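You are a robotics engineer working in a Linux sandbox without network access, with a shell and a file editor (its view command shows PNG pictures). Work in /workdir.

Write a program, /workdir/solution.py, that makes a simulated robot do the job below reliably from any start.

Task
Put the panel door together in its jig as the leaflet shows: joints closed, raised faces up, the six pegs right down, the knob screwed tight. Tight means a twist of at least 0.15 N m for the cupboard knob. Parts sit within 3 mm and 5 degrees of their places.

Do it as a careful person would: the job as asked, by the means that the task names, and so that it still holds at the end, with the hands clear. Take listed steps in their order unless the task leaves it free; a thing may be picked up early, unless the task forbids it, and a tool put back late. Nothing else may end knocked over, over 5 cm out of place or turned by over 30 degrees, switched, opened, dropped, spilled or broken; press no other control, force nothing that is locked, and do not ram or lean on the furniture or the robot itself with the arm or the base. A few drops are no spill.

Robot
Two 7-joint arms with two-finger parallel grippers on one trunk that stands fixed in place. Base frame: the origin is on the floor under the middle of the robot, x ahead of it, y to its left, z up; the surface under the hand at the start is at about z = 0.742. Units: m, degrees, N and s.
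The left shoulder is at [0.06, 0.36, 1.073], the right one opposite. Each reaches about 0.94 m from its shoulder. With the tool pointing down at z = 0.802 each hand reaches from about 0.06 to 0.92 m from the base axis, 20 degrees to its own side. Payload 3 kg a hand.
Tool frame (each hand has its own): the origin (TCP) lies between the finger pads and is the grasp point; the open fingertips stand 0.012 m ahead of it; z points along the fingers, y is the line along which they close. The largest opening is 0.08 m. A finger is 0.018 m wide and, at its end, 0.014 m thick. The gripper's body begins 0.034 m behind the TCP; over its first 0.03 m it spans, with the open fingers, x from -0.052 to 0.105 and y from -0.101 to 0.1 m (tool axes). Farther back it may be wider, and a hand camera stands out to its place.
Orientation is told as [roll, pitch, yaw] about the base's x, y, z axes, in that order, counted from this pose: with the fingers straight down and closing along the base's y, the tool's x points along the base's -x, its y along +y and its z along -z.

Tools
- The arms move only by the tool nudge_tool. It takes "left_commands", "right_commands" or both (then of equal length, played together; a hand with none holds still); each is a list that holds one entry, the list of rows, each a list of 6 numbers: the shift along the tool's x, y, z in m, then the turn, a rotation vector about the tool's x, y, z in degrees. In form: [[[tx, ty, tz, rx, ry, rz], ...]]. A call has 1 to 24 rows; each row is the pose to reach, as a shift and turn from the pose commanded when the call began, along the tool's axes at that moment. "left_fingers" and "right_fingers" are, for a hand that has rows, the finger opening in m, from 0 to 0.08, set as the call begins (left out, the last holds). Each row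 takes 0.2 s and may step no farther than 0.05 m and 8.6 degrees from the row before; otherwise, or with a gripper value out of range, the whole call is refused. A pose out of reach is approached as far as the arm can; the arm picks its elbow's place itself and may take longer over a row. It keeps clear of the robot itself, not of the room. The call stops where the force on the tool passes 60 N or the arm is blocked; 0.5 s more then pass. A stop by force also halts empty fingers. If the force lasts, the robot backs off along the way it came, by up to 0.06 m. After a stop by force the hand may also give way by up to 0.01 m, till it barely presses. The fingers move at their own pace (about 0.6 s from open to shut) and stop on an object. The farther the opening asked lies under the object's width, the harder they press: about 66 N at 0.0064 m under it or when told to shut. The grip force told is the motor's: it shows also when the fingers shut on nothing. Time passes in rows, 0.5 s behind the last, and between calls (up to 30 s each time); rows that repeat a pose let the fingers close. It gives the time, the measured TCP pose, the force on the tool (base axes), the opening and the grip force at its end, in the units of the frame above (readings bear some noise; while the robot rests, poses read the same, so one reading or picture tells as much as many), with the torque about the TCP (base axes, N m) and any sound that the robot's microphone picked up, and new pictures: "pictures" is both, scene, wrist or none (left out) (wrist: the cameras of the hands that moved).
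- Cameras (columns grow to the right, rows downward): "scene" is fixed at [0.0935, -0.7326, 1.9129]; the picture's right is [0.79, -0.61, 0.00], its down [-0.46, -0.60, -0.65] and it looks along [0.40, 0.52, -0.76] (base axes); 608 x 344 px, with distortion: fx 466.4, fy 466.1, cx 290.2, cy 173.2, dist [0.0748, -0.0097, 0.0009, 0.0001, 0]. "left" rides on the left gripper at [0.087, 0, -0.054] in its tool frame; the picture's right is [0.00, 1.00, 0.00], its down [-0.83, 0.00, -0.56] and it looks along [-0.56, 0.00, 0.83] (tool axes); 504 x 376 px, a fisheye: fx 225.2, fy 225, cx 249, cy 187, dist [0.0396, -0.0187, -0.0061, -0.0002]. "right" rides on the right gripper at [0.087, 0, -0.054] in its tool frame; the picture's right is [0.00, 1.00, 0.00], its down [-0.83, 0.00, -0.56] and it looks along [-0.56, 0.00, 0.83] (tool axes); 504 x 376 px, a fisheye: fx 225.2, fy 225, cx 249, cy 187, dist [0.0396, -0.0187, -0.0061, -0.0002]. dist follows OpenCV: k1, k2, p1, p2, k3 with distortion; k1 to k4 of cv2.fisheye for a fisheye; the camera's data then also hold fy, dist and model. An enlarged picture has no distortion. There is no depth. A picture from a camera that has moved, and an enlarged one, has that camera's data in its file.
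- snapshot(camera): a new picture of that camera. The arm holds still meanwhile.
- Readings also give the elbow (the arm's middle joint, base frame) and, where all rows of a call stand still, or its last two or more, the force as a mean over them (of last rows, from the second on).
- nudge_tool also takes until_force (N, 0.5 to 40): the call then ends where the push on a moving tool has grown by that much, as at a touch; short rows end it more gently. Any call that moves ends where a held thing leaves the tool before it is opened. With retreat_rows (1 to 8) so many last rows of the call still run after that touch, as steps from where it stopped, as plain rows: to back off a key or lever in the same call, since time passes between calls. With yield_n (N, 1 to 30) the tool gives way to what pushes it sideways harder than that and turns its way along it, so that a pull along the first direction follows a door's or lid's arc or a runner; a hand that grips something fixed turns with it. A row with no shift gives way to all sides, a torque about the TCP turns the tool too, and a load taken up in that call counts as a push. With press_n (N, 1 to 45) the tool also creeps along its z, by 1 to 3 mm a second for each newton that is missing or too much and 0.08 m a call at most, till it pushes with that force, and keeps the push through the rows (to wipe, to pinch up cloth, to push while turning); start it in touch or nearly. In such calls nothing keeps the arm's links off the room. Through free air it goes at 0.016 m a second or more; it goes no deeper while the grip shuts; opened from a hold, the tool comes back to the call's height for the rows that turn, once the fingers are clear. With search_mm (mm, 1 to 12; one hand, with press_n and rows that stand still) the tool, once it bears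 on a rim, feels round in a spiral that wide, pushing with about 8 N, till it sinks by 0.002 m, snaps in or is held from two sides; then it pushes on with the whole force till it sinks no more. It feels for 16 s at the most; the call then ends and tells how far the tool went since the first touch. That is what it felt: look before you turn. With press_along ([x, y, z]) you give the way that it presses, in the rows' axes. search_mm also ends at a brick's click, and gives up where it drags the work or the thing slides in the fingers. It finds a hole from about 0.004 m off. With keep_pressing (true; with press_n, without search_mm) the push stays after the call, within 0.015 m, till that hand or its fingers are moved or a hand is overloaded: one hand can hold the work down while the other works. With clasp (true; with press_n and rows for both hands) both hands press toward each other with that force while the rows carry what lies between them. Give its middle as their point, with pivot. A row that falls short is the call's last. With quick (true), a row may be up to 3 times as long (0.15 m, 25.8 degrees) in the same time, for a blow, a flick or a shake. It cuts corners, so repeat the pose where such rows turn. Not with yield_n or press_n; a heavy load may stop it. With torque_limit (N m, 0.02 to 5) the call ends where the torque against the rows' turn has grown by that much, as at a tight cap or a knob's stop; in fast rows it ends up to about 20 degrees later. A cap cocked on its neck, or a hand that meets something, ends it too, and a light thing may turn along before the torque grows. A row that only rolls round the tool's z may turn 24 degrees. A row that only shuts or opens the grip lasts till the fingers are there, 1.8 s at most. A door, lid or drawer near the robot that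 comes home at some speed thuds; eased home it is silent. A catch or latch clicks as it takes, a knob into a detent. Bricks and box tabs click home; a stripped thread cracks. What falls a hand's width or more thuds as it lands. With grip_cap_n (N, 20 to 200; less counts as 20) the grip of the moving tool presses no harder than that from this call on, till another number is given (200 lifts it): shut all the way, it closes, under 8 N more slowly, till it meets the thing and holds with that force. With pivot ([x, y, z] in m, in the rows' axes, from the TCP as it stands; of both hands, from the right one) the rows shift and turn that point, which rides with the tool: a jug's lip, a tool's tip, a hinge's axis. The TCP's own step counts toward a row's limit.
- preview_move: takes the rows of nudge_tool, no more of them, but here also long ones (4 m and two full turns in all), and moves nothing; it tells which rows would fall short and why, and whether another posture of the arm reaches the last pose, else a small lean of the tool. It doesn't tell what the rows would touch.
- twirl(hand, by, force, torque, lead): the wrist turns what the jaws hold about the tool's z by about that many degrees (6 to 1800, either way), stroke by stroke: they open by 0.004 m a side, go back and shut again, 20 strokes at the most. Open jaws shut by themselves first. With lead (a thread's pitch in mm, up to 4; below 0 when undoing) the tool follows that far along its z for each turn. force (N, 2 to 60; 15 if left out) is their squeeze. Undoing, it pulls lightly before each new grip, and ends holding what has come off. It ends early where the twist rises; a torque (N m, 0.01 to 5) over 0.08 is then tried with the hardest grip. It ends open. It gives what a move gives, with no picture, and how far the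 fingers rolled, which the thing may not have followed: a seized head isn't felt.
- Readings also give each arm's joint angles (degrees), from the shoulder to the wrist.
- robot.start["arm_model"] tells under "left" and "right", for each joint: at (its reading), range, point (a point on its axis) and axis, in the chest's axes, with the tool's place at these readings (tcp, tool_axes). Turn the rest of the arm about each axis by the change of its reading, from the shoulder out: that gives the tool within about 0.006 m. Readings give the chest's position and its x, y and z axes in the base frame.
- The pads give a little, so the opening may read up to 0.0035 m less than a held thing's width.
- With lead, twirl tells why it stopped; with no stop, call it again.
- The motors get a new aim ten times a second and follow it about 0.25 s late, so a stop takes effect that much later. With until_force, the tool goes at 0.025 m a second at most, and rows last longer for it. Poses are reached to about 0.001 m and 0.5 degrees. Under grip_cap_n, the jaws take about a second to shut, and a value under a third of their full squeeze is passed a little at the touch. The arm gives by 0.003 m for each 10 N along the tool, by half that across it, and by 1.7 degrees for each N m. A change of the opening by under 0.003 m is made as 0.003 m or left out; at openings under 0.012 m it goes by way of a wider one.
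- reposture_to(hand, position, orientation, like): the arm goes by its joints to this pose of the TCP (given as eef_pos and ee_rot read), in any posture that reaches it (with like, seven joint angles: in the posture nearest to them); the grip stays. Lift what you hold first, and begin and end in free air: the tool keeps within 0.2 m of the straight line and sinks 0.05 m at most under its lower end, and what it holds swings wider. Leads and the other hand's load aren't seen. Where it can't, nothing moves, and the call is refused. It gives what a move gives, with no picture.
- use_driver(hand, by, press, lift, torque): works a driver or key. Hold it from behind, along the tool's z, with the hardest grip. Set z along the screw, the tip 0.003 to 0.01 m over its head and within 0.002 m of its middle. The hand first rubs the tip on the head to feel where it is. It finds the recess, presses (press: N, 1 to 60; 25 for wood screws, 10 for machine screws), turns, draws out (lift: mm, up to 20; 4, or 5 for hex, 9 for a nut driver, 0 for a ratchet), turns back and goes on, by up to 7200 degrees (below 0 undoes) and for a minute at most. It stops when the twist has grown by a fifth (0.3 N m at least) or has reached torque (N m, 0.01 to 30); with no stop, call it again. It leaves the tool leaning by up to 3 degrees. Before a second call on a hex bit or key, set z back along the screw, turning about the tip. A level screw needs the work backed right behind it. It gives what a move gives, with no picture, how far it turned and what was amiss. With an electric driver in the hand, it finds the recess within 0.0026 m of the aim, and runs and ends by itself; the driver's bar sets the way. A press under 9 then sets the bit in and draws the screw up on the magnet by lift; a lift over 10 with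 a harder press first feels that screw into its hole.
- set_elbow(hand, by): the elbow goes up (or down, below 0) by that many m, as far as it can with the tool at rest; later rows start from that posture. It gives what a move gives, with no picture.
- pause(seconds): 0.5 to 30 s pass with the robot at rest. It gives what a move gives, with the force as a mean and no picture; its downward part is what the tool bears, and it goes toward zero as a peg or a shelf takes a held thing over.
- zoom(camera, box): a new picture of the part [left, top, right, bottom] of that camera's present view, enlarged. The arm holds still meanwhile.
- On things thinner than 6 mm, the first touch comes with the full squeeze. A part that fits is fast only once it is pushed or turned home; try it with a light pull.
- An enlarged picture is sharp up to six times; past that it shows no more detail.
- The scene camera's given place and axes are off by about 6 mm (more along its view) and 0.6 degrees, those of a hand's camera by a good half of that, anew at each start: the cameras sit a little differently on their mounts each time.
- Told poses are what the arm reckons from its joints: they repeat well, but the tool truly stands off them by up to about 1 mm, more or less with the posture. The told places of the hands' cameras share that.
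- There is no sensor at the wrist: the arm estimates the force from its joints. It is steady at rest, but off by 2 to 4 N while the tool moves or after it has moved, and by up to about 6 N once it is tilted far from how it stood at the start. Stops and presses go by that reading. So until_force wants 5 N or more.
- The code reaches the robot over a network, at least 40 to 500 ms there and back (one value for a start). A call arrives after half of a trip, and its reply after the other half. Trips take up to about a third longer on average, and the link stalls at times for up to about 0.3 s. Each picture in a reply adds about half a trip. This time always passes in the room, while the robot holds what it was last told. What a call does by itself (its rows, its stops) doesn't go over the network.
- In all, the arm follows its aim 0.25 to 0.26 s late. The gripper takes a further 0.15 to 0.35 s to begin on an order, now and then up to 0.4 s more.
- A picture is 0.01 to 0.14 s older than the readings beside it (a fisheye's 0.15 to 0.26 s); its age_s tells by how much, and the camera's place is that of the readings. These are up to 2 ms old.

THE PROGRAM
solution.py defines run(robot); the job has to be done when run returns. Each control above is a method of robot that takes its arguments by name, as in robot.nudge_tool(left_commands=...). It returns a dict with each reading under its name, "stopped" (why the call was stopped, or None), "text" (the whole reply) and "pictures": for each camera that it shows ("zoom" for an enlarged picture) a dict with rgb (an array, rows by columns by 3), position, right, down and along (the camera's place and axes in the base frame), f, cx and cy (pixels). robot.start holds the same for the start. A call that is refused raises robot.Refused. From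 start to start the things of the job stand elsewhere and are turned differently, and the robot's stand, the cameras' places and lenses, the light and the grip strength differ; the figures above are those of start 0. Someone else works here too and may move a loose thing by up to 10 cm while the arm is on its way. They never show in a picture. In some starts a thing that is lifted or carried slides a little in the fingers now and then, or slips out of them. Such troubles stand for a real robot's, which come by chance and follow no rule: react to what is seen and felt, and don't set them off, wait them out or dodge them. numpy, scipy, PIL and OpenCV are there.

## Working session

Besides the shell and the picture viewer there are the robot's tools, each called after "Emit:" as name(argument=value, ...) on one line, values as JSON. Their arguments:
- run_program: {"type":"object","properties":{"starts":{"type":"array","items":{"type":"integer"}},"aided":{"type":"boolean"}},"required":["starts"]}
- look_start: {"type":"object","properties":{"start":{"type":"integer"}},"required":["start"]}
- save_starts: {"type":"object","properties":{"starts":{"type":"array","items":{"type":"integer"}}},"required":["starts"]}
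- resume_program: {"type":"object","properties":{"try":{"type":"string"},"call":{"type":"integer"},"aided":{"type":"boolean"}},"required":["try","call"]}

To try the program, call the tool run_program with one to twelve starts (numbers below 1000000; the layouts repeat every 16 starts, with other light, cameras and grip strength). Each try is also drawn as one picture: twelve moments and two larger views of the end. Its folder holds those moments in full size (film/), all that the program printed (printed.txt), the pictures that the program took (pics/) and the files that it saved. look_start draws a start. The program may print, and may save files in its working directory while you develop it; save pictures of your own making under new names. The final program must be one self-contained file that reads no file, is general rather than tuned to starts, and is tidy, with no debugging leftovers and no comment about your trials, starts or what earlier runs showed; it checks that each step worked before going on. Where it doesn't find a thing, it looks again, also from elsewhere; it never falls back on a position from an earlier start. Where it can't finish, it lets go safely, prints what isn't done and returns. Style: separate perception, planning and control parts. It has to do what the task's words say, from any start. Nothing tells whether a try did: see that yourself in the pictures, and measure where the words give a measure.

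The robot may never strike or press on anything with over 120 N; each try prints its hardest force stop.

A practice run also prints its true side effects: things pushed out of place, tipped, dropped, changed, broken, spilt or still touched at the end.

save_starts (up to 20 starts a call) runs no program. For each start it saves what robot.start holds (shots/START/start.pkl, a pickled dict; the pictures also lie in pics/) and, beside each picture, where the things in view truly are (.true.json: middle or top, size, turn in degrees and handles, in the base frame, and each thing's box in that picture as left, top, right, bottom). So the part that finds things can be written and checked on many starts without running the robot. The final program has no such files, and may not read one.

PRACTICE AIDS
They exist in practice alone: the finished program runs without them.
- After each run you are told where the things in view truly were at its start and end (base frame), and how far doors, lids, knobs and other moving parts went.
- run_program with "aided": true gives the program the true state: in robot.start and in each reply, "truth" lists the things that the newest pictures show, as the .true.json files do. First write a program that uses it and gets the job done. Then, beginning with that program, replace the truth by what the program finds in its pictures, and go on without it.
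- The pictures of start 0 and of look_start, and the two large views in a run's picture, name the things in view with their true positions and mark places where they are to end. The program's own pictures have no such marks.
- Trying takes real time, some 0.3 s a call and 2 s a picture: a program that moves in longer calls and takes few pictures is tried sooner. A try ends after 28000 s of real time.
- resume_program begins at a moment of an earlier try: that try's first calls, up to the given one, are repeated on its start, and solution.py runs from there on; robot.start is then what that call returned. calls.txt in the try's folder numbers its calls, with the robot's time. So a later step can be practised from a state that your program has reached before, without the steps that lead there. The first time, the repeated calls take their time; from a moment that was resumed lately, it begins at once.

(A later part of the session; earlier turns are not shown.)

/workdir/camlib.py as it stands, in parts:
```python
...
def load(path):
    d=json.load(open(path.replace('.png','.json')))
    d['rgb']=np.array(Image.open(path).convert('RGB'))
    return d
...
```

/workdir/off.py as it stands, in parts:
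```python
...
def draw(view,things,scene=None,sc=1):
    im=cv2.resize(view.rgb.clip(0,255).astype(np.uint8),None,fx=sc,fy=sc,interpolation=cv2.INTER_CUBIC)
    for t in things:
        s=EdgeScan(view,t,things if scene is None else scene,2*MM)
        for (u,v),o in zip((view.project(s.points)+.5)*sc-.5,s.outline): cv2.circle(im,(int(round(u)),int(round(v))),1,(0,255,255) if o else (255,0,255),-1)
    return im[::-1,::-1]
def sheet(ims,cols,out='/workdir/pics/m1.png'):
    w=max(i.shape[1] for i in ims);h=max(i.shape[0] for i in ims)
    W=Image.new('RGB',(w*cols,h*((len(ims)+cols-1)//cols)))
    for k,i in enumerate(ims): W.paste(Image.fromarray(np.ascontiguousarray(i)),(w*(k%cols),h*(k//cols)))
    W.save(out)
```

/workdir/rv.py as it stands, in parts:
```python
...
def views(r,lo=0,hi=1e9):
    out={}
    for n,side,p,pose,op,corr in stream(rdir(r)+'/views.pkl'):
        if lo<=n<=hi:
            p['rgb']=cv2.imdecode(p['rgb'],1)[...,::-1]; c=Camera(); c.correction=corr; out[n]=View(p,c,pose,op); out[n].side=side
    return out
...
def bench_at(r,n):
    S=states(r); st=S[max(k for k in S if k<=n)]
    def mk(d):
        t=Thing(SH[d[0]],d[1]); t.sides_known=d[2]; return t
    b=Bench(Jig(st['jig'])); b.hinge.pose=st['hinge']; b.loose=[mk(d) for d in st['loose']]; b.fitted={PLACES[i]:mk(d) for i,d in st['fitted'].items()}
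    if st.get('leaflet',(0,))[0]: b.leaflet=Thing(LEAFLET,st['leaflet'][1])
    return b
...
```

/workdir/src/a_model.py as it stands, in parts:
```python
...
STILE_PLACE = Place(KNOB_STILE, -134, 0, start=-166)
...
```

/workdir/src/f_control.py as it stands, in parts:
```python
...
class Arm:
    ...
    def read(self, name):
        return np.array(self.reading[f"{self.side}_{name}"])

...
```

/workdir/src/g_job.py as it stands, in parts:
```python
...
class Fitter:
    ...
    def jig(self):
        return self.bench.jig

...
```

```bash
cd /workdir && for r in runs/017_start*; do echo "== $r"; sed -n '/START_KNOB/,$p' $r/log.txt | grep -E "START_KNOB|TIGHTEN|twirl|knob height|went|feel True|SETBACK|DONE|refit knob stile" -A0 | grep -v "^--" | cut -c1-175 | head -14;  sed -n '/START_KNOB/,$p' $r/log.txt | grep -A1 twirl | grep joints | cut -c1-190; done
```

```text
== runs/017_start50
[494 740s] START_KNOB knob@[-125.5 -198.4    0. ] yaw -0.0 tilt 0 s0.79 ->(-136,-45)
[506 754s]    feel True left [ 0.2  0.1 -6.3] F [ 0.7 -1.   0.6]
[507 764s]     nudge_tool left  {'press_n': 8, 'search_mm': 4} F [-2.6 -8.7  8.9] the left tool went since the first touch: [-0.0082, 0.0047, 0.0]
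[507 764s]    went [-8.   4.3 -0.1] [-0.   0.1 -0.7]
[508 807s]     twirl left None {'hand': 'left', 'by': 720, 'lead': 1.0, 'torque': 0.24} F [ 0.1 -0.9  0.4] fingers rolled: 720.0 | strokes: 5
[514 816s]    refit knob stile@[-139.9    7.3    0. ] yaw -1.6 tilt 0 s0.67 moved [-5.6  7.6  0. ] [ 0.   0.  -1.7]
[514 816s]    knob height 4.3
[514 816s] TIGHTEN_KNOB knob@[-142.9  -37.2   24.3] yaw -1.6 tilt 0 s0.88 ->(-136,-45)
[521 890s]     twirl left None {'hand': 'left', 'by': 1800, 'lead': 1.0, 'torque': 0.24} F [ 0.8 -0.6  0.3] fingers rolled: 1150.0 | strokes: 7
[524 895s] SETBACK the left arm did not get where it should: out of reach
[528 899s] SETBACK the left arm did not get where it should: out of reach
[532 904s] SETBACK the left arm did not get where it should: out of reach
[536 909s] SETBACK the left arm did not get where it should: out of reach
[540 913s] SETBACK the left arm did not get where it should: out of reach
[508 807s]    joints [26.0, 34.0, -9.0, 114.0, 10.0, 32.0, 17.0] -> [-13.0, 39.0, 30.0, 113.0, -33.0, 36.0, -135.0] [-1.9  2.9 -1.8] [   1.1   -0.2 -179.7]
[521 890s]    joints [12.0, 35.0, 5.0, 114.0, -5.0, 32.0, 26.0] -> [-26.0, 47.0, 44.0, 111.0, -50.0, 43.0, -197.0] [-0.9  0.2 -3.5] [ -0.2  -0.3 109.4]
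== runs/017_start51
[510 782s] START_KNOB knob@[ -14. -330.    0.] yaw -0.0 tilt 0 s0.89 ->(-136,-45)
[521 799s]    refit knob stile@[-134.1    0.     0. ] yaw 0.1 tilt 0 s0.92 moved [-1.3 -0.2  0. ] [ 0.   0.  -0.1]
[523 801s]    feel True left [-0.6 -0.6 -6.3] F [-0.2  0.  -0.3]
[524 815s]     nudge_tool right  {'press_n': 8, 'search_mm': 4} F [ 2.2 -4.3  9.7] the right tool went since the first touch: [-0.0093, -0.0041, 0.0]
[524 815s]    went [-9.3 -4.3 -0.1] [ 0.1 -0.2 -0.1]
[525 867s]     twirl right None {'hand': 'right', 'by': 720, 'lead': 1.0, 'torque': 0.24} F [ 0.3  0.  -0.8] fingers rolled: 720.0 | strokes: 6
[530 872s]    refit knob stile@[-134.1    0.     0. ] yaw 0.1 tilt 0 s0.25 moved [0. 0. 0.] [0. 0. 0.]
[530 872s] SETBACK the knob is not on its screw
[618 1009s] SETBACK no knob is in sight
[706 1162s] SETBACK no knob is in sight
[793 1319s] SETBACK no knob is in sight
[880 1475s] SETBACK no knob is in sight
[967 1629s] SETBACK no knob is in sight
[1054 1784s] SETBACK no knob is in sight
[525 867s]    joints [39.0, 52.0, -8.0, 80.0, 8.0, 48.0, -15.0] -> [29.0, 52.0, 5.0, 80.0, -6.0, 48.0, -8.0] [-0.8 -0.2 -1.9] [-0.1  0.2  0.2]
== runs/017_start52
[458 844s] START_KNOB knob@[-272.2 -237.1    0. ] yaw -6.4 tilt 0 s0.78 ->(-136,-45)
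[470 862s]    feel True left [ 0.   0.3 -7.3] F [-0.6  0.7  1.3]
[471 873s]     nudge_tool left  {'press_n': 8, 'search_mm': 4} F [ 1.  -4.7 11. ] the left tool went since the first touch: [-0.0098, 0.0043, 0.0]
[471 873s]    went [-9.8  4.  -0.1] [-0.1 -0.  -0.5]
[472 916s]     twirl left None {'hand': 'left', 'by': 720, 'lead': 1.0, 'torque': 0.24} F [ 0.3  1.  -0.6] fingers rolled: 720.0 | strokes: 5
[478 927s]    refit knob stile@[-134.2   -0.9    0. ] yaw 0.2 tilt 0 s0.26 moved [0. 0. 0.] [0. 0. 0.]
[478 927s] SETBACK the knob is not on its screw
[566 1098s] SETBACK no knob is in sight
[653 1296s] SETBACK no knob is in sight
[741 1497s] SETBACK no knob is in sight
[829 1697s] SETBACK no knob is in sight
[916 1897s] SETBACK no knob is in sight
[1005 2099s] SETBACK no knob is in sight
[1093 2300s] SETBACK no knob is in sight
[472 916s]    joints [34.0, 24.0, -7.0, 134.0, 7.0, 22.0, 27.0] -> [-11.0, 29.0, 33.0, 133.0, -37.0, 27.0, -122.0] [-1.  -0.5 -1.5] [ -1.   -0.9 179.4]
== runs/017_start54
[519 783s] START_KNOB knob@[-281.9 -334.7    0. ] yaw -2.5 tilt 0 s0.84 ->(-136,-45)
[531 798s]    feel True left [ 0.8 -0.3 -7. ] F [-0.7 -0.8  2.5]
[532 815s]     nudge_tool left  {'press_n': 8, 'search_mm': 4} F [ 0.7 -0.5  9.2] the left tool went since the first touch: [-0.0059, -0.004, -0.0001] | stops so far: 2, the h
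[532 815s]    went [-6.1 -4.1 -0.2] [ 0.1 -0.1 -0.6]
[533 858s]     twirl left None {'hand': 'left', 'by': 720, 'lead': 1.0, 'torque': 0.24} F [-0.6  0.1 -0.3] stops so far: 2, the hardest at 60 N | fingers rolled: 720.0 | strok
[539 867s]    refit knob stile@[-139.7   -3.3    0. ] yaw -0.8 tilt 0 s0.85 moved [-5.9 -3.8  0. ] [ 0.   0.  -0.8]
[539 867s]    knob height 4.2
[539 867s] TIGHTEN_KNOB knob@[-142.2  -48.2   24.2] yaw -0.8 tilt 0 s0.90 ->(-136,-45)
[546 942s]     twirl left None {'hand': 'left', 'by': 1800, 'lead': 1.0, 'torque': 0.24} F [0.3 0.9 1.1] stops so far: 2, the hardest at 60 N | fingers rolled: 1170.0 | stroke
[549 947s] SETBACK the left arm did not get where it should: out of reach
[553 951s] SETBACK the left arm did not get where it should: out of reach
[557 955s] SETBACK the left arm did not get where it should: out of reach
[561 960s] SETBACK the left arm did not get where it should: out of reach
[565 964s] SETBACK the left arm did not get where it should: out of reach
[533 858s]    joints [40.0, 26.0, -7.0, 132.0, 8.0, 22.0, 28.0] -> [-5.0, 32.0, 34.0, 129.0, -39.0, 29.0, -119.0] [ 1.1  0.3 -2.8] [  0.3  -0.3 179.9]
[546 942s]    joints [15.0, 28.0, 15.0, 131.0, -18.0, 23.0, 47.0] -> [-22.0, 43.0, 50.0, 127.0, -60.0, 38.0, -198.0] [-1.1  1.3 -3. ] [-0.2 -0.4 88.2]
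== runs/017_start56
[506 759s] START_KNOB knob@[-269.1 -213.9    0. ] yaw -2.7 tilt 0 s0.78 ->(-136,-45)
[518 776s]    refit knob stile@[-134.4    0.     0. ] yaw 0.1 tilt 0 s0.91 moved [-0.9 -1.6  0. ] [ 0.  0. -0.]
[520 778s]    feel True left [-0.4 -0.3 -5.5] F [-0.4  0.6  1.8]
[521 788s]     nudge_tool right  {'press_n': 8, 'search_mm': 4} F [ 2.7 -5.7 10.5] the right tool went since the first touch: [-0.009, 0.0, 0.0]
[521 788s]    went [-9.1  0.1  0. ] [ 0.1 -0.2 -0. ]
[522 841s]     twirl right None {'hand': 'right', 'by': 720, 'lead': 1.0, 'torque': 0.24} F [0.3 0.3 1.8] fingers rolled: 720.0 | strokes: 6
[527 846s]    refit knob stile@[-143.1    0.     0. ] yaw -0.7 tilt 0 s0.76 moved [-8.7 -0.   0. ] [ 0.   0.  -0.8]
[527 846s]    knob height 4.3
[527 846s] TIGHTEN_KNOB knob@[-145.6  -44.7   24.3] yaw -0.7 tilt 0 s0.82 ->(-136,-45)
[534 924s]     twirl right None {'hand': 'right', 'by': 1800, 'lead': 1.0, 'torque': 0.24} F [-0.3 -0.3  1.1] fingers rolled: 1100.0 | strokes: 7
[539 931s]    refit knob stile@[-143.1   -1.3    0. ] yaw -0.9 tilt 0 s0.77 moved [ 0.  -1.3  0. ] [ 0.   0.  -0.2]
[539 931s]    knob height 1.2
[539 931s] TIGHTEN_KNOB knob@[-145.7  -46.    21.2] yaw -0.9 tilt 0 s0.84 ->(-136,-45)
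[546 969s]     twirl right the twist at the wrist rose to the torque asked for {'hand': 'right', 'by': 1800, 'lead': 1.0, 'torque': 0.24} F [-1.   0.1  1.4] fingers rolled: 33
[522 841s]    joints [36.0, 37.0, 1.0, 107.0, -2.0, 36.0, 6.0] -> [31.0, 38.0, 7.0, 107.0, -7.0, 36.0, 10.0] [-1.1 -0.6 -0.7] [ 0.3  0.1 -0.3]
[534 924s]    joints [20.0, 40.0, 18.0, 106.0, -19.0, 37.0, -57.0] -> [57.0, 40.0, -20.0, 106.0, 21.0, 37.0, 119.0] [ 0.2 -1.  -1.7] [ -0.4  -0.2 158.3]
[546 969s]    joints [33.0, 38.0, 5.0, 107.0, -5.0, 35.0, -66.0] -> [48.0, 38.0, -10.0, 107.0, 11.0, 36.0, 40.0] [ 0.3 -0.4 -0.2] [   0.3    0.4 -116.7]
== runs/017_start57
[469 742s] START_KNOB knob@[-227.  -206.7    0. ] yaw 0.7 tilt 0 s0.86 ->(-136,-45)
[483 762s]    feel True left [-0.7 -0.1 -5.7] F [0.1 0.  0.4]
[484 771s]     nudge_tool right  {'press_n': 8, 'search_mm': 4} F [-0.4 -5.2  9.2] the right tool went since the first touch: [-0.0086, 0.0014, 0.0]
[484 771s]    went [-8.6  1.5 -0.3] [ 0.1  0.3 -0.2]
[485 824s]     twirl right None {'hand': 'right', 'by': 720, 'lead': 1.0, 'torque': 0.24} F [-0.6 -0.2 -0.4] fingers rolled: 720.0 | strokes: 6
[490 829s]    refit knob stile@[-142.3    0.3    0. ] yaw -0.7 tilt 0 s0.81 moved [-8.5  0.5  0. ] [ 0.   0.  -0.6]
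[490 829s]    knob height 4.2
[490 829s] TIGHTEN_KNOB knob@[-144.8  -44.5   24.2] yaw -0.7 tilt 0 s0.87 ->(-136,-45)
[497 903s]     twirl right None {'hand': 'right', 'by': 1800, 'lead': 1.0, 'torque': 0.24} F [1.3 0.3 1.7] fingers rolled: 1000.0 | strokes: 7
[503 912s]    refit knob stile@[-142.    -1.9    0. ] yaw -0.8 tilt 0 s0.81 moved [ 0.3 -2.2  0. ] [ 0.   0.  -0.1]
[503 912s]    knob height 1.2
[503 912s] TIGHTEN_KNOB knob@[-144.4  -46.6   21.2] yaw -0.8 tilt 0 s0.86 ->(-136,-45)
[510 968s]     twirl right the twist at the wrist rose to the torque asked for {'hand': 'right', 'by': 1800, 'lead': 1.0, 'torque': 0.24} F [ 0.5  0.6 -0.5] fingers rolled: 41
[515 972s]    refit knob stile@[-141.    -0.6    0. ] yaw -1.1 tilt 0 s0.85 moved [1.  1.3 0. ] [ 0.   0.  -0.3]
[485 824s]    joints [36.0, 30.0, -5.0, 122.0, 5.0, 28.0, 29.0] -> [31.0, 29.0, 0.0, 123.0, 0.0, 27.0, 32.0] [-1.2 -0.8 -1.7] [ 0.4 -0.1 -0.6]
[497 903s]    joints [31.0, 30.0, 0.0, 122.0, -1.0, 27.0, 34.0] -> [51.0, 33.0, -19.0, 121.0, 21.0, 30.0, 119.0] [-0.1 -0.8 -3.6] [  -0.6    0.1 -100.7]
[510 968s]    joints [48.0, 32.0, -16.0, 122.0, 18.0, 29.0, 20.0] -> [32.0, 31.0, -1.0, 122.0, 1.0, 28.0, 4.0] [-0.1  1.4 -1.7] [-0.5  0.2 28.5]
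== runs/017_start58
[505 994s] START_KNOB knob@[-242.7 -193.8    0. ] yaw 1.0 tilt 0 s0.86 ->(-136,-45)
[518 1020s]    feel True left [ 0.2 -0.4 -6.1] F [ 1.7  0.7 -1.4]
[519 1038s]     nudge_tool right  {'press_n': 8, 'search_mm': 4} F [-6.7  1.5  8. ] the right tool went since the first touch: [-0.0039, 0.0049, -0.0001] | stops so far: 2, th
[519 1038s]    went [-3.9  4.8 -0.2] [-0.1  0.1 -0.1]
[520 1090s]     twirl right None {'hand': 'right', 'by': 720, 'lead': 1.0, 'torque': 0.24} F [ 0.6 -0.6 -1. ] stops so far: 2, the hardest at 60 N | fingers rolled: 720.0 | st
[525 1095s]    refit knob stile@[-139.2    3.2    0. ] yaw -0.5 tilt 0 s0.86 moved [-4.4  3.6  0. ] [ 0.   0.  -0.4]
[525 1095s]    knob height 4.0
[525 1095s] TIGHTEN_KNOB knob@[-141.4  -41.7   24. ] yaw -0.5 tilt 0 s0.91 ->(-136,-45)
[532 1170s]     twirl right None {'hand': 'right', 'by': 1800, 'lead': 1.0, 'torque': 0.24} F [ 0.6  1.8 -1.3] stops so far: 2, the hardest at 60 N | fingers rolled: 990.0 | s
[537 1179s]    refit knob stile@[-139.5    1.7    0. ] yaw -0.8 tilt 0 s0.85 moved [-0.3 -1.5  0. ] [ 0.   0.  -0.3]
[537 1179s]    knob height 1.2
[537 1179s] TIGHTEN_KNOB knob@[-141.9  -43.2   21.2] yaw -0.8 tilt 0 s0.88 ->(-136,-45)
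[544 1228s]     twirl right the twist at the wrist rose to the torque asked for {'hand': 'right', 'by': 1800, 'lead': 1.0, 'torque': 0.24} F [ 0.8  0.9 -0.5] stops so far: 2, 
[549 1235s]    knob height -0.1
[520 1090s]    joints [35.0, 40.0, -1.0, 103.0, 1.0, 37.0, 35.0] -> [33.0, 41.0, 1.0, 103.0, -2.0, 37.0, 37.0] [ 1.4 -1.6 -1.2] [-0.3  0.2  0. ]
[532 1170s]    joints [33.0, 41.0, 2.0, 103.0, -2.0, 36.0, 37.0] -> [48.0, 43.0, -15.0, 103.0, 18.0, 37.0, 116.0] [-0.6 -1.8 -3.3] [  0.2   0.5 -90.9]
[544 1228s]    joints [41.0, 41.0, -7.0, 103.0, 8.0, 36.0, 31.0] -> [42.0, 42.0, -8.0, 103.0, 9.0, 36.0, 61.0] [ 0.1 -0.9 -1.5] [ -0.3  -0.1 -30.3]
== runs/017_start59
== runs/017_start60
[550 846s] START_KNOB knob@[-252.5 -288.6    0. ] yaw 2.6 tilt 0 s0.92 ->(-136,-45)
[563 865s]    feel True left [-0.5 -0.1 -5.3] F [-0.6  0.7  1.5]
[564 880s]     nudge_tool right  {'press_n': 8, 'search_mm': 4} F [-1.7 -5.2 11.6] the right tool went since the first touch: [-0.0083, 0.0043, 0.0]
[564 880s]    went [-8.3  4.4  0.2] [-0.1 -0.1 -0. ]
[565 931s]     twirl right None {'hand': 'right', 'by': 720, 'lead': 1.0, 'torque': 0.24} F [ 0.2 -0.8  0.4] fingers rolled: 720.0 | strokes: 5
[570 935s]    refit knob stile@[-141.5    3.     0. ] yaw -0.8 tilt 0 s0.68 moved [-7.8  3.1  0. ] [ 0.   0.  -0.8]
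[570 935s]    knob height 3.4
[570 935s] TIGHTEN_KNOB knob@[-143.8  -41.7   23.4] yaw -0.8 tilt 0 s0.86 ->(-136,-45)
[577 1006s]     twirl right None {'hand': 'right', 'by': 1800, 'lead': 1.0, 'torque': 0.24} F [ 0.5  0.2 -0.1] fingers rolled: 980.0 | strokes: 6
[582 1013s]    refit knob stile@[-142.3    1.4    0. ] yaw -1.1 tilt 0 s0.80 moved [-0.7 -1.6  0. ] [ 0.   0.  -0.4]
[582 1013s]    knob height 1.2
[582 1013s] TIGHTEN_KNOB knob@[-144.8  -43.6   21.2] yaw -1.1 tilt 0 s0.87 ->(-136,-45)
[589 1068s]     twirl right the twist at the wrist rose to the torque asked for {'hand': 'right', 'by': 1800, 'lead': 1.0, 'torque': 0.24} F [-0.5 -0.3  1.9] fingers rolled: 4
[594 1073s]    refit knob stile@[-141.2    2.6    0. ] yaw -1.5 tilt 0 s0.78 moved [1.  1.2 0. ] [ 0.   0.  -0.4]
[565 931s]    joints [36.0, 46.0, -0.0, 92.0, 0.0, 42.0, 39.0] -> [35.0, 46.0, 1.0, 92.0, -2.0, 42.0, 40.0] [-0.9 -1.  -1.3] [-0.2  0.  -0.7]
[577 1006s]    joints [35.0, 47.0, 1.0, 91.0, -2.0, 42.0, 40.0] -> [48.0, 48.0, -14.0, 92.0, 15.0, 42.0, 112.0] [-1.2 -2.2 -2.4] [  0.4  -0.2 -81.4]
[589 1068s]    joints [36.0, 46.0, 0.0, 92.0, 0.0, 42.0, 39.0] -> [26.0, 47.0, 11.0, 92.0, -12.0, 42.0, -7.0] [-0.1 -0.2 -0.8] [ 0.4 -0.1 53.2]
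== runs/017_start61
[537 851s] START_KNOB knob@[-243.9 -262.1    0. ] yaw 2.6 tilt 0 s0.73 ->(-136,-45)
[549 870s]    refit knob stile@[-133.9   -1.     0. ] yaw 0.1 tilt 0 s0.70 moved [2.1 1.  0. ] [0.  0.  0.2]
[551 873s]    feel True left [ 0.1  0.2 -6.7] F [ 0.2  0.1 -0.1]
[552 887s]     nudge_tool right  {'press_n': 8, 'search_mm': 4} F [ 2.3 -5.  12.3] the right tool went since the first touch: [-0.0093, 0.0018, 0.0]
[552 887s]    went [-9.3  1.8  0.1] [ 0.1 -0.2 -0.1]
[553 940s]     twirl right None {'hand': 'right', 'by': 720, 'lead': 1.0, 'torque': 0.24} F [-1.2  0.5 -1. ] fingers rolled: 720.0 | strokes: 6
[558 945s]    refit knob stile@[-133.9   -1.     0. ] yaw 0.1 tilt 0 s0.16 moved [0. 0. 0.] [0. 0. 0.]
[558 945s] SETBACK the knob is not on its screw
[648 1086s] SETBACK no knob is in sight
[736 1246s] SETBACK no knob is in sight
[824 1408s] SETBACK no knob is in sight
[913 1569s] SETBACK no knob is in sight
[1000 1729s] SETBACK no knob is in sight
[1088 1893s] SETBACK no knob is in sight
[553 940s]    joints [34.0, 38.0, 1.0, 105.0, -2.0, 37.0, -6.0] -> [29.0, 38.0, 6.0, 105.0, -6.0, 37.0, -2.0] [-1.  -0.4 -1.9] [-0.   0.4 -0.5]
== runs/017_start62
[450 741s] START_KNOB knob@[-255.2 -192.9    0. ] yaw 6.6 tilt 0 s0.80 ->(-136,-45)
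[460 755s]    refit knob stile@[-133.9   -0.1    0. ] yaw -0.2 tilt 0 s0.86 moved [ 0.8 -0.5  0. ] [ 0.   0.  -0.3]
[462 758s]    feel True left [-0.1  0.4 -6. ] F [ 1.7  3.4 -0.3]
[463 768s]     nudge_tool left  {'press_n': 8, 'search_mm': 4} F [ 1.3 -3.4  5.8] the left tool went since the first touch: [-0.0081, 0.0062, -0.0001]
[463 768s]    went [-8.3  6.3  0. ] [-0.1 -0.4 -0.2]
[464 821s]     twirl left None {'hand': 'left', 'by': 720, 'lead': 1.0, 'torque': 0.24} F [ 1.9  0.7 -0.3] fingers rolled: 720.0 | strokes: 6
[469 829s]    refit knob stile@[-141.9    5.7    0. ] yaw -1.6 tilt 0 s0.77 moved [-8.   5.8  0. ] [ 0.   0.  -1.4]
[469 829s]    knob height 4.0
[469 829s] TIGHTEN_KNOB knob@[-144.9  -39.4   24. ] yaw -1.6 tilt 0 s0.81 ->(-136,-45)
[476 904s]     twirl left None {'hand': 'left', 'by': 1800, 'lead': 1.0, 'torque': 0.24} F [1.1 0.6 0.9] fingers rolled: 1160.0 | strokes: 7
[479 909s] SETBACK the left arm did not get where it should: out of reach
[483 914s] SETBACK the left arm did not get where it should: out of reach
[487 918s] SETBACK the left arm did not get where it should: out of reach
[491 924s] SETBACK the left arm did not get where it should: out of reach
[464 821s]    joints [10.0, 27.0, 21.0, 130.0, -21.0, 26.0, -78.0] -> [5.0, 28.0, 27.0, 128.0, -27.0, 29.0, -75.0] [ 0.4  0.4 -1.9] [ 0.9  0.6 -1. ]
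[476 904s]    joints [17.0, 27.0, 15.0, 129.0, -16.0, 26.0, 37.0] -> [-21.0, 43.0, 52.0, 126.0, -57.0, 40.0, -198.0] [-0.9 -0.1 -2.5] [-0.2 -0.6 99. ]
== runs/017_start63
[492 996s] START_KNOB knob@[-248.  -193.2    0. ] yaw -4.2 tilt 0 s0.86 ->(-136,-45)
[505 1021s]    feel True left [-0.1 -0.3 -6.1] F [ 0.1 -0.6  0. ]
[506 1038s]     nudge_tool right  {'press_n': 8, 'search_mm': 4} F [3.  4.7 5.9] the right tool went since the first touch: [-0.0002, -0.0016, -0.0011]
[506 1038s]    went [-0.2 -1.6 -1.4] [ 0.3 -0.5 -1. ]
[507 1090s]     twirl right None {'hand': 'right', 'by': 720, 'lead': 1.0, 'torque': 0.24} F [0.8 0.5 1.1] fingers rolled: 720.0 | strokes: 6
[512 1096s]    refit knob stile@[-134.9   -1.9    0. ] yaw -0.2 tilt 0 s0.84 moved [-0.8 -2.   0. ] [ 0.   0.  -0.2]
[512 1096s]    knob height 4.4
[512 1096s] TIGHTEN_KNOB knob@[-136.9  -46.7   24.4] yaw -0.2 tilt 0 s0.86 ->(-136,-45)
[519 1170s]     twirl right None {'hand': 'right', 'by': 1800, 'lead': 1.0, 'torque': 0.24} F [-0.5  0.1  0.4] fingers rolled: 990.0 | strokes: 7
[524 1178s]    refit knob stile@[-135.6   -3.3    0. ] yaw -0.2 tilt 0 s0.85 moved [-0.7 -1.4  0. ] [ 0.  0. -0.]
[524 1178s]    knob height 1.3
[524 1178s] TIGHTEN_KNOB knob@[-137.4  -48.1   21.3] yaw -0.2 tilt 0 s0.86 ->(-136,-45)
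[531 1237s]     twirl right the twist at the wrist rose to the torque asked for {'hand': 'right', 'by': 1800, 'lead': 1.0, 'torque': 0.24} F [-0.8  0.1  0. ] fingers rolled: 4
[536 1244s]    knob height 0.1
[507 1090s]    joints [32.0, 47.0, 5.0, 90.0, -6.0, 42.0, 36.0] -> [34.0, 47.0, 4.0, 90.0, -4.0, 43.0, 36.0] [-0.7 -0.8 -2.4] [-0.4  0.5 -0.3]
[519 1170s]    joints [34.0, 48.0, 4.0, 90.0, -4.0, 43.0, 35.0] -> [48.0, 49.0, -13.0, 90.0, 15.0, 44.0, 114.0] [-0.2 -1.6 -2.5] [  0.1   0.3 -90.4]
[531 1237s]    joints [38.0, 47.0, -1.0, 90.0, 1.0, 42.0, 32.0] -> [26.0, 48.0, 12.0, 90.0, -13.0, 42.0, -15.0] [-0.2 -1.  -1.7] [-0.2 -0.1 55.4]
```

```bash
cd /workdir && sed -n '/^class Reach/,/^def upright_grasps/p' src/e_plan.py; python -c "
import pickle
s=pickle.load(open('shots/0/start.pkl','rb'))
for side in ('left','right'):
    m=s['arm_model'][side]
    print(side, m if not isinstance(m,dict) else {k:(v if k!='joints' else [(j['range']) for j in v]) for k,v in m.items()})
"
```

```text
class Reach:
    """Which tool poses one arm takes with ease, with its elbow up."""

    def __init__(self, side, start):
        model = start["arm_model"][side]
        points = np.array(model["point"])
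        self.side = side
        self.sign = 1 if side == "left" else -1
        self.shoulder = points[0] + start["chest position"]
        self.upper_arm, self.forearm = np.linalg.norm(points[[3, 4]] - points[[0, 3]], axis=1)
        hand = model["tcp"] - points[5]
        self.hand_length = abs(hand @ model["axis"][6])
        self.wrist_offset = np.sqrt(hand @ hand - self.hand_length ** 2)
        self.roll_middle = np.mean(model["range"][6]) * -np.sign(hand @ model["axis"][6])

    def bearing(self, point):
        return heading(point - self.shoulder)

    def posture(self, tool):
        """Stretch of the arm (1 is straight), bend of the wrist, and its roll from mid-range."""
        axis = tool[:3, 2]
        flange = tool[:3, 3] - self.hand_length * axis - self.shoulder
        outward = square_to(flange, axis)
        wrist = flange - self.wrist_offset * outward
        span = np.linalg.norm(wrist)
        cosine = (self.forearm ** 2 + span ** 2 - self.upper_arm ** 2) / (2 * self.forearm * span)
        bend = angle_between(wrist / span, axis) - np.arccos(min(cosine, 1)) / DEG
        roll = heading(-outward @ tool[:3, :2])
        return span / (self.upper_arm + self.forearm), bend, wrapped(roll - self.roll_middle)

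    def strain(self, tool):
        """0 for an easy pose, more near the arm's limits, and infinite beyond them."""
        stretch, bend, roll = self.posture(tool)
        strains = [ramp(stretch, 0.92, 0.985), ramp(stretch, 0.42, 0.32), ramp(bend, 15, -10), ramp(abs(roll), 110, 156)]
        return 2 * sum(np.square(strains)) if max(strains) < 1 else np.inf

    def between(self, start, goal):
        """Poses on the straight way to the goal, turning the way round that the wrist can."""
        swings = [swing(-UP, pose[:3, 2]) for pose in (start, goal)]
        yaws = [heading(turn(-tilt) @ -pose[:3, 0]) for tilt, pose in zip(swings, (start, goal))]
        expected = np.diff([self.posture(pose)[2] + self.bearing(pose[:3, 3]) for pose in (start, goal)])[0]
        yaw = expected + wrapped(yaws[1] - yaws[0] - expected)
        shift, tilt = goal[:3, 3] - start[:3, 3], swings[1] - swings[0]
        count = int(max(np.linalg.norm(shift) / 0.04, (abs(yaw) + np.linalg.norm(tilt) / DEG) / 7.5)) + 1
        return [frame(start[:3, 3] + part * shift, turn(swings[0] + part * tilt) @ pointing_down(yaws[0] + part * yaw))
                for part in np.arange(1, count + 1) / count]


def plan_route(reach, start, goal, room, opening, load=None):
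    """Up, across and down again, no higher than needed; load is a thing posed in the tool frame."""
    lowest = min(max(start[2, 3], goal[2, 3]), room.headroom if room else np.inf)
    for rise in np.array([0, 15, 30, 50, 80, 130, 200]) * MM:
        height = lowest + rise
        first, last = (shifted(pose, UP * max(height - pose[2, 3], 0)) for pose in (start, goal))
        across = reach.between(first, last)
        halfway = [shifted(b, (a - b)[:3, 3] / 2) for a, b in zip([first] + across, across)]
        poses = across + halfway
        if room is None or all(room.fits(pose, opening, 8 * MM) for pose in poses) and not (
                load and room.solid.gap(Solid([Thing(load.shape, pose @ load.pose) for pose in poses])) < 10 * MM):
            break
    up = reach.between(start, first) + [first] if height > start[2, 3] + 3 * MM else []
    down = [last] + reach.between(last, goal) if height > goal[2, 3] + 3 * MM else [goal]
    return up + across + down


def grasp_at(point, closing, down, lean, width, cost):
    sideways = np.cross(closing, down)
    return Grasp(frame(point, turn(-closing * lean * DEG) @ np.array([sideways, closing, down]).T), width, cost)


def flat_grasps(shape):
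    """Grasps across the width of a part that lies on a face, in the part's frame."""
    room = min(np.diff(shape.boxes[0])[:, 0] @ shape.along / 2 - 14 * MM, 45 * MM)
    options = itertools.product((1, -1), (0, 10, -10, 20, -20, -30, -40), np.linspace(-room, room, 7), (3, 6))
    for flip, lean, offset, clearance in options:
        point = shape.along * offset + UP * (clearance * MM + fingertip_drop(pointing_down(0, lean)))
        cost = abs(lean) / 20 + abs(offset) / (30 * MM) + clearance / 3
        yield grasp_at(point, flip * shape.across, -UP, lean, shape.size @ shape.across, cost)


def edgewise_grasps(thing):
    """Grasps across the thickness of a flat part that stands on a long edge."""
    shape = thing.shape
    down = shape.across * -np.sign(thing.pose[2, :3] @ shape.across)
    for flip, lean, offset in itertools.product((1, -1), (0, 15, -15), (0, 20, -20)):
        point = shape.middle - down * (shape.size @ shape.across / 2 + 2 * MM) + shape.along * offset * MM
        yield grasp_at(point, flip * UP, down, lean, shape.boxes[0, 2, 1], (abs(lean) + abs(offset)) / 20)


def upright_grasps(shape, leans=(0, 10, -10, 20, -20, -30, -40)):
left {'at': [-4.0, -16.33, -0.38, 145.54, -0.18, 50.77, -4.26], 'range': [[-164.0, 164.0], [-99.0, 99.0], [-164.0, 164.0], [6.0, 174.0], [-164.0, 164.0], [-33.0, 179.0], [-209.0, 119.0]], 'point': [[0.06, 0.36, 0.0], [0.06, 0.36, 0.0], [-0.0286, 0.3538, 0.3032], [0.0503, 0.3599, 0.3264], [0.399, 0.3861, 0.1476], [0.399, 0.3861, 0.1476], [0.4868, 0.3927, 0.0407]], 'axis': [[0.0, 0.0, -1.0], [-0.0697, 0.9976, 0.0], [0.2805, 0.0196, -0.9597], [-0.076, 0.9971, -0.0018], [-0.7727, -0.0577, 0.6321], [-0.074, 0.9973, 0.0006], [-0.0004, -0.0006, 1.0]], 'slides': [False, False, False, False, False, False, False], 'tcp': [0.4868, 0.3928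, -0.0593], 'tool_axes': [[-1.0, 0.0003, -0.0004], [0.0003, 1.0, 0.0006], [0.0004, 0.0006, -1.0]]}
right {'at': [32.61, -15.51, 8.55, 130.63, 2.52, 64.72, 39.81], 'range': [[-164.0, 164.0], [-99.0, 99.0], [-164.0, 164.0], [6.0, 174.0], [-164.0, 164.0], [-33.0, 179.0], [-209.0, 119.0]], 'point': [[0.06, -0.36, 0.0], [0.06, -0.36, 0.0], [-0.0112, -0.4055, 0.3045], [0.0484, -0.3528, 0.3263], [0.3401, -0.1053, 0.237], [0.3401, -0.1053, 0.237], [0.4077, -0.049, 0.13]], 'axis': [[0.0, 0.0, 1.0], [-0.5389, 0.8424, 0.0], [-0.2252, -0.1441, 0.9636], [-0.6536, 0.7558, -0.0398], [0.695, 0.5786, -0.4268], [-0.6398, 0.7685, -0.0001], [0.0003, 0.0001, -1.0]], 'slides': [False, False, False, False, False, False, False], 'tcp': [0.4077, -0.049, 0.03], 'tool_axes': [[-1.0, 0.0006, -0.0003], [0.0006, 1.0, 0.0001], [0.0003, 0.0001, -1.0]]}
```

```bash
cd /workdir && ls runs/017_start60 runs/017_start60/film | head -40; cat runs/017_start60/printed.txt | tail -5; cat rv.py; python -c "
import json
t=json.load(open('shots/0/pics/000_scene.true.json'))
print(json.dumps(t)[:2500])
"
```

```text
runs/017_start60:
calls.txt
film
film.png
log.txt
pics
printed.txt
solution.py
states.pkl
views.pkl

runs/017_start60/film:
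00_0s.png
01_43s.png
02_68s.png
03_140s.png
04_180s.png
05_255s.png
06_322s.png
07_444s.png
08_550s.png
09_758s.png
10_931s.png
11_1079s.png
The door is together.
fitted 17 calls 596 sim 1079 real 1670
exec(open('/workdir/off.py').read())
SH={x.name:x for x in (*STILES,*RAILS,*PANELS,*MUNTINS,*TURNED)}
def stream(f):
    with open(f,'rb') as fh:
        while True:
            try: yield pickle.load(fh)
            except EOFError: return
def rdir(r): return glob.glob(f'/workdir/runs/{r}*')[0]
def views(r,lo=0,hi=1e9):
    out={}
    for n,side,p,pose,op,corr in stream(rdir(r)+'/views.pkl'):
        if lo<=n<=hi:
            p['rgb']=cv2.imdecode(p['rgb'],1)[...,::-1]; c=Camera(); c.correction=corr; out[n]=View(p,c,pose,op); out[n].side=side
    return out
def states(r): return dict(stream(rdir(r)+'/states.pkl'))
def bench_at(r,n):
    S=states(r); st=S[max(k for k in S if k<=n)]
    def mk(d):
        t=Thing(SH[d[0]],d[1]); t.sides_known=d[2]; return t
    b=Bench(Jig(st['jig'])); b.hinge.pose=st['hinge']; b.loose=[mk(d) for d in st['loose']]; b.fitted={PLACES[i]:mk(d) for i,d in st['fitted'].items()}
    if st.get('leaflet',(0,))[0]: b.leaflet=Thing(LEAFLET,st['leaflet'][1])
    return b
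ST=pickle.load(open('/workdir/shots/0/start.pkl','rb')); RS=[Reach(h,ST) for h in('left','right')]
{"time_s": 0.0, "things": [{"name": "knob stile", "centre": [0.475, 0.079, 0.769], "size": [0.316, 0.036, 0.03], "yaw": -91.0, "tilt": 0, "foot_top_z": [0.754, 0.784], "box": [193, 163, 257, 239]}, {"name": "end rail", "centre": [0.653, 0.515, 0.764], "size": [0.036, 0.172, 0.02], "yaw": 83.0, "tilt": 0, "foot_top_z": [0.754, 0.774]}, {"name": "lock rail", "centre": [0.577, 0.168, 0.764], "size": [0.044, 0.172, 0.02], "yaw": -38.0, "tilt": 0, "foot_top_z": [0.754, 0.774], "box": [227, 148, 244, 188]}, {"name": "end rail", "centre": [0.54, 0.334, 0.764], "size": [0.036, 0.172, 0.02], "yaw": -116.0, "tilt": 0, "foot_top_z": [0.754, 0.774], "box": [174, 142, 199, 149]}, {"name": "short raised panel", "centre": [0.718, -0.153, 0.763], "size": [0.081, 0.055, 0.018], "yaw": -91.0, "tilt": 0, "foot_top_z": [0.754, 0.772], "box": [318, 197, 348, 222]}, {"name": "short raised panel", "centre": [0.59, -0.12, 0.763], "size": [0.081, 0.055, 0.018], "yaw": -47.0, "tilt": 0, "foot_top_z": [0.754, 0.772], "box": [278, 213, 307, 233]}, {"name": "short muntin", "centre": [0.491, -0.264, 0.764], "size": [0.081, 0.028, 0.02], "yaw": 150.0, "tilt": 0, "foot_top_z": [0.754, 0.774], "box": [281, 269, 311, 285]}, {"name": "long raised panel", "centre": [0.753, -0.291, 0.763], "size": [0.121, 0.055, 0.018], "yaw": 25.0, "tilt": 0, "foot_top_z": [0.754, 0.772], "box": [357, 216, 389, 255]}, {"name": "long raised panel", "centre": [0.626, -0.285, 0.763], "size": [0.121, 0.055, 0.018], "yaw": -91.0, "tilt": 0, "foot_top_z": [0.754, 0.772], "box": [318, 236, 360, 277]}, {"name": "long muntin", "centre": [0.599, -0.021, 0.764], "size": [0.121, 0.028, 0.02], "yaw": 167.0, "tilt": 0, "foot_top_z": [0.754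, 0.774], "box": [257, 190, 293, 212]}, {"name": "drawbore peg", "centre": [0.705, 0.421, 0.776], "size": [0.01, 0.01, 0.04], "yaw": -91.0, "tilt": 0, "foot_top_z": [0.756, 0.796]}, {"name": "drawbore peg", "centre": [0.704, 0.379, 0.776], "size": [0.01, 0.01, 0.04], "yaw": -91.0, "tilt": 0, "foot_top_z": [0.756, 0.796]}, {"name": "drawbore peg", "centre": [0.703, 0.302, 0.774], "size": [0.01, 0.01, 0.04], "yaw": -112.0, "tilt": 0, "foot_top_z": [0.754, 0.794], "box": [244, 121, 247, 131]}, {"name": "drawbore peg", "centre": [0.772, 0.495, 0.774], "size": [0.01, 0.01, 0.04], "yaw": 20.0, "tilt": 0, "foot_top_z": [0.754, 0.794], "box": [230, 85, 234, 94]}, {"name": "drawbore peg", "centre": [0.746, 0.378, 0.776], "size": [0.01, 0.01, 0.04], "yaw": -91.0, "tilt": 0, "foot_top_z": [0.756, 0
```

```bash
cd /workdir && cat off.py | head -60; cat > t33.py <<'E'
exec(open('rv.py').read())
ims=[]
for r,lo in (('017_start60',590),('017_start51',528),('017_start63',532),('017_start61',556)):
    V=views(r,lo,lo+6); b=bench_at(r,lo-30 if r!='017_start60' else 550)
    k=min(V); ims.append(draw(V[k],[b.hinge,*b.jig.fixtures,b.fitted[STILE_PLACE]],[]))
sheet(ims,2)
E
python t33.py
```

```text
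import glob,pickle,time,sys
from PIL import Image
for f in sorted(glob.glob('/workdir/src/*.py')): exec(compile(open(f).read(),f,'exec'))
np.set_printoptions(precision=2,suppress=True,linewidth=170)
NAMES={'knob stile':(KNOB_STILE,90),'end rail':(END_RAIL,90),'lock rail':(LOCK_RAIL,90),'short raised panel':(SHORT_PANEL,90),'long raised panel':(LONG_PANEL,90),'short muntin':(SHORT_MUNTIN,90),'long muntin':(LONG_MUNTIN,90),'drawbore peg':(PEG,0)}
STARTS=[0,2,3,4,6,8,9,10,12,13,14,15]
def dataset(s):
    d=pickle.load(open(f'/workdir/data/{s}.pkl','rb')); cams={'left':Camera(),'right':Camera()}; V=[]
    for p in d['pics']:
        v=View(p,cams[p['hand']],frame(p['tcp'],Rotation.from_euler('xyz',p['rot'],degrees=True).as_matrix()@POINTING_DOWN),0.08); v.tag=p['tag']; v.side=p['hand']; V.append(v)
    T=[]
    for t in d['truth']:
        sh,dy=NAMES[t['name']]; th=Thing(sh,frame([*t['centre'][:2],t['foot_top_z'][0]],yawed(t['yaw']+dy))); th.true=t; T.append(th)
    return d,cams,V,T
def draw(view,things,scene=None,sc=1):
    im=cv2.resize(view.rgb.clip(0,255).astype(np.uint8),None,fx=sc,fy=sc,interpolation=cv2.INTER_CUBIC)
    for t in things:
        s=EdgeScan(view,t,things if scene is None else scene,2*MM)
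        for (u,v),o in zip((view.project(s.points)+.5)*sc-.5,s.outline): cv2.circle(im,(int(round(u)),int(round(v))),1,(0,255,255) if o else (255,0,255),-1)
    return im[::-1,::-1]
def sheet(ims,cols,out='/workdir/pics/m1.png'):
    w=max(i.shape[1] for i in ims);h=max(i.shape[0] for i in ims)
    W=Image.new('RGB',(w*cols,h*((len(ims)+cols-1)//cols)))
    for k,i in enumerate(ims): W.paste(Image.fromarray(np.ascontiguousarray(i)),(w*(k%cols),h*(k//cols)))
    W.save(out)
```

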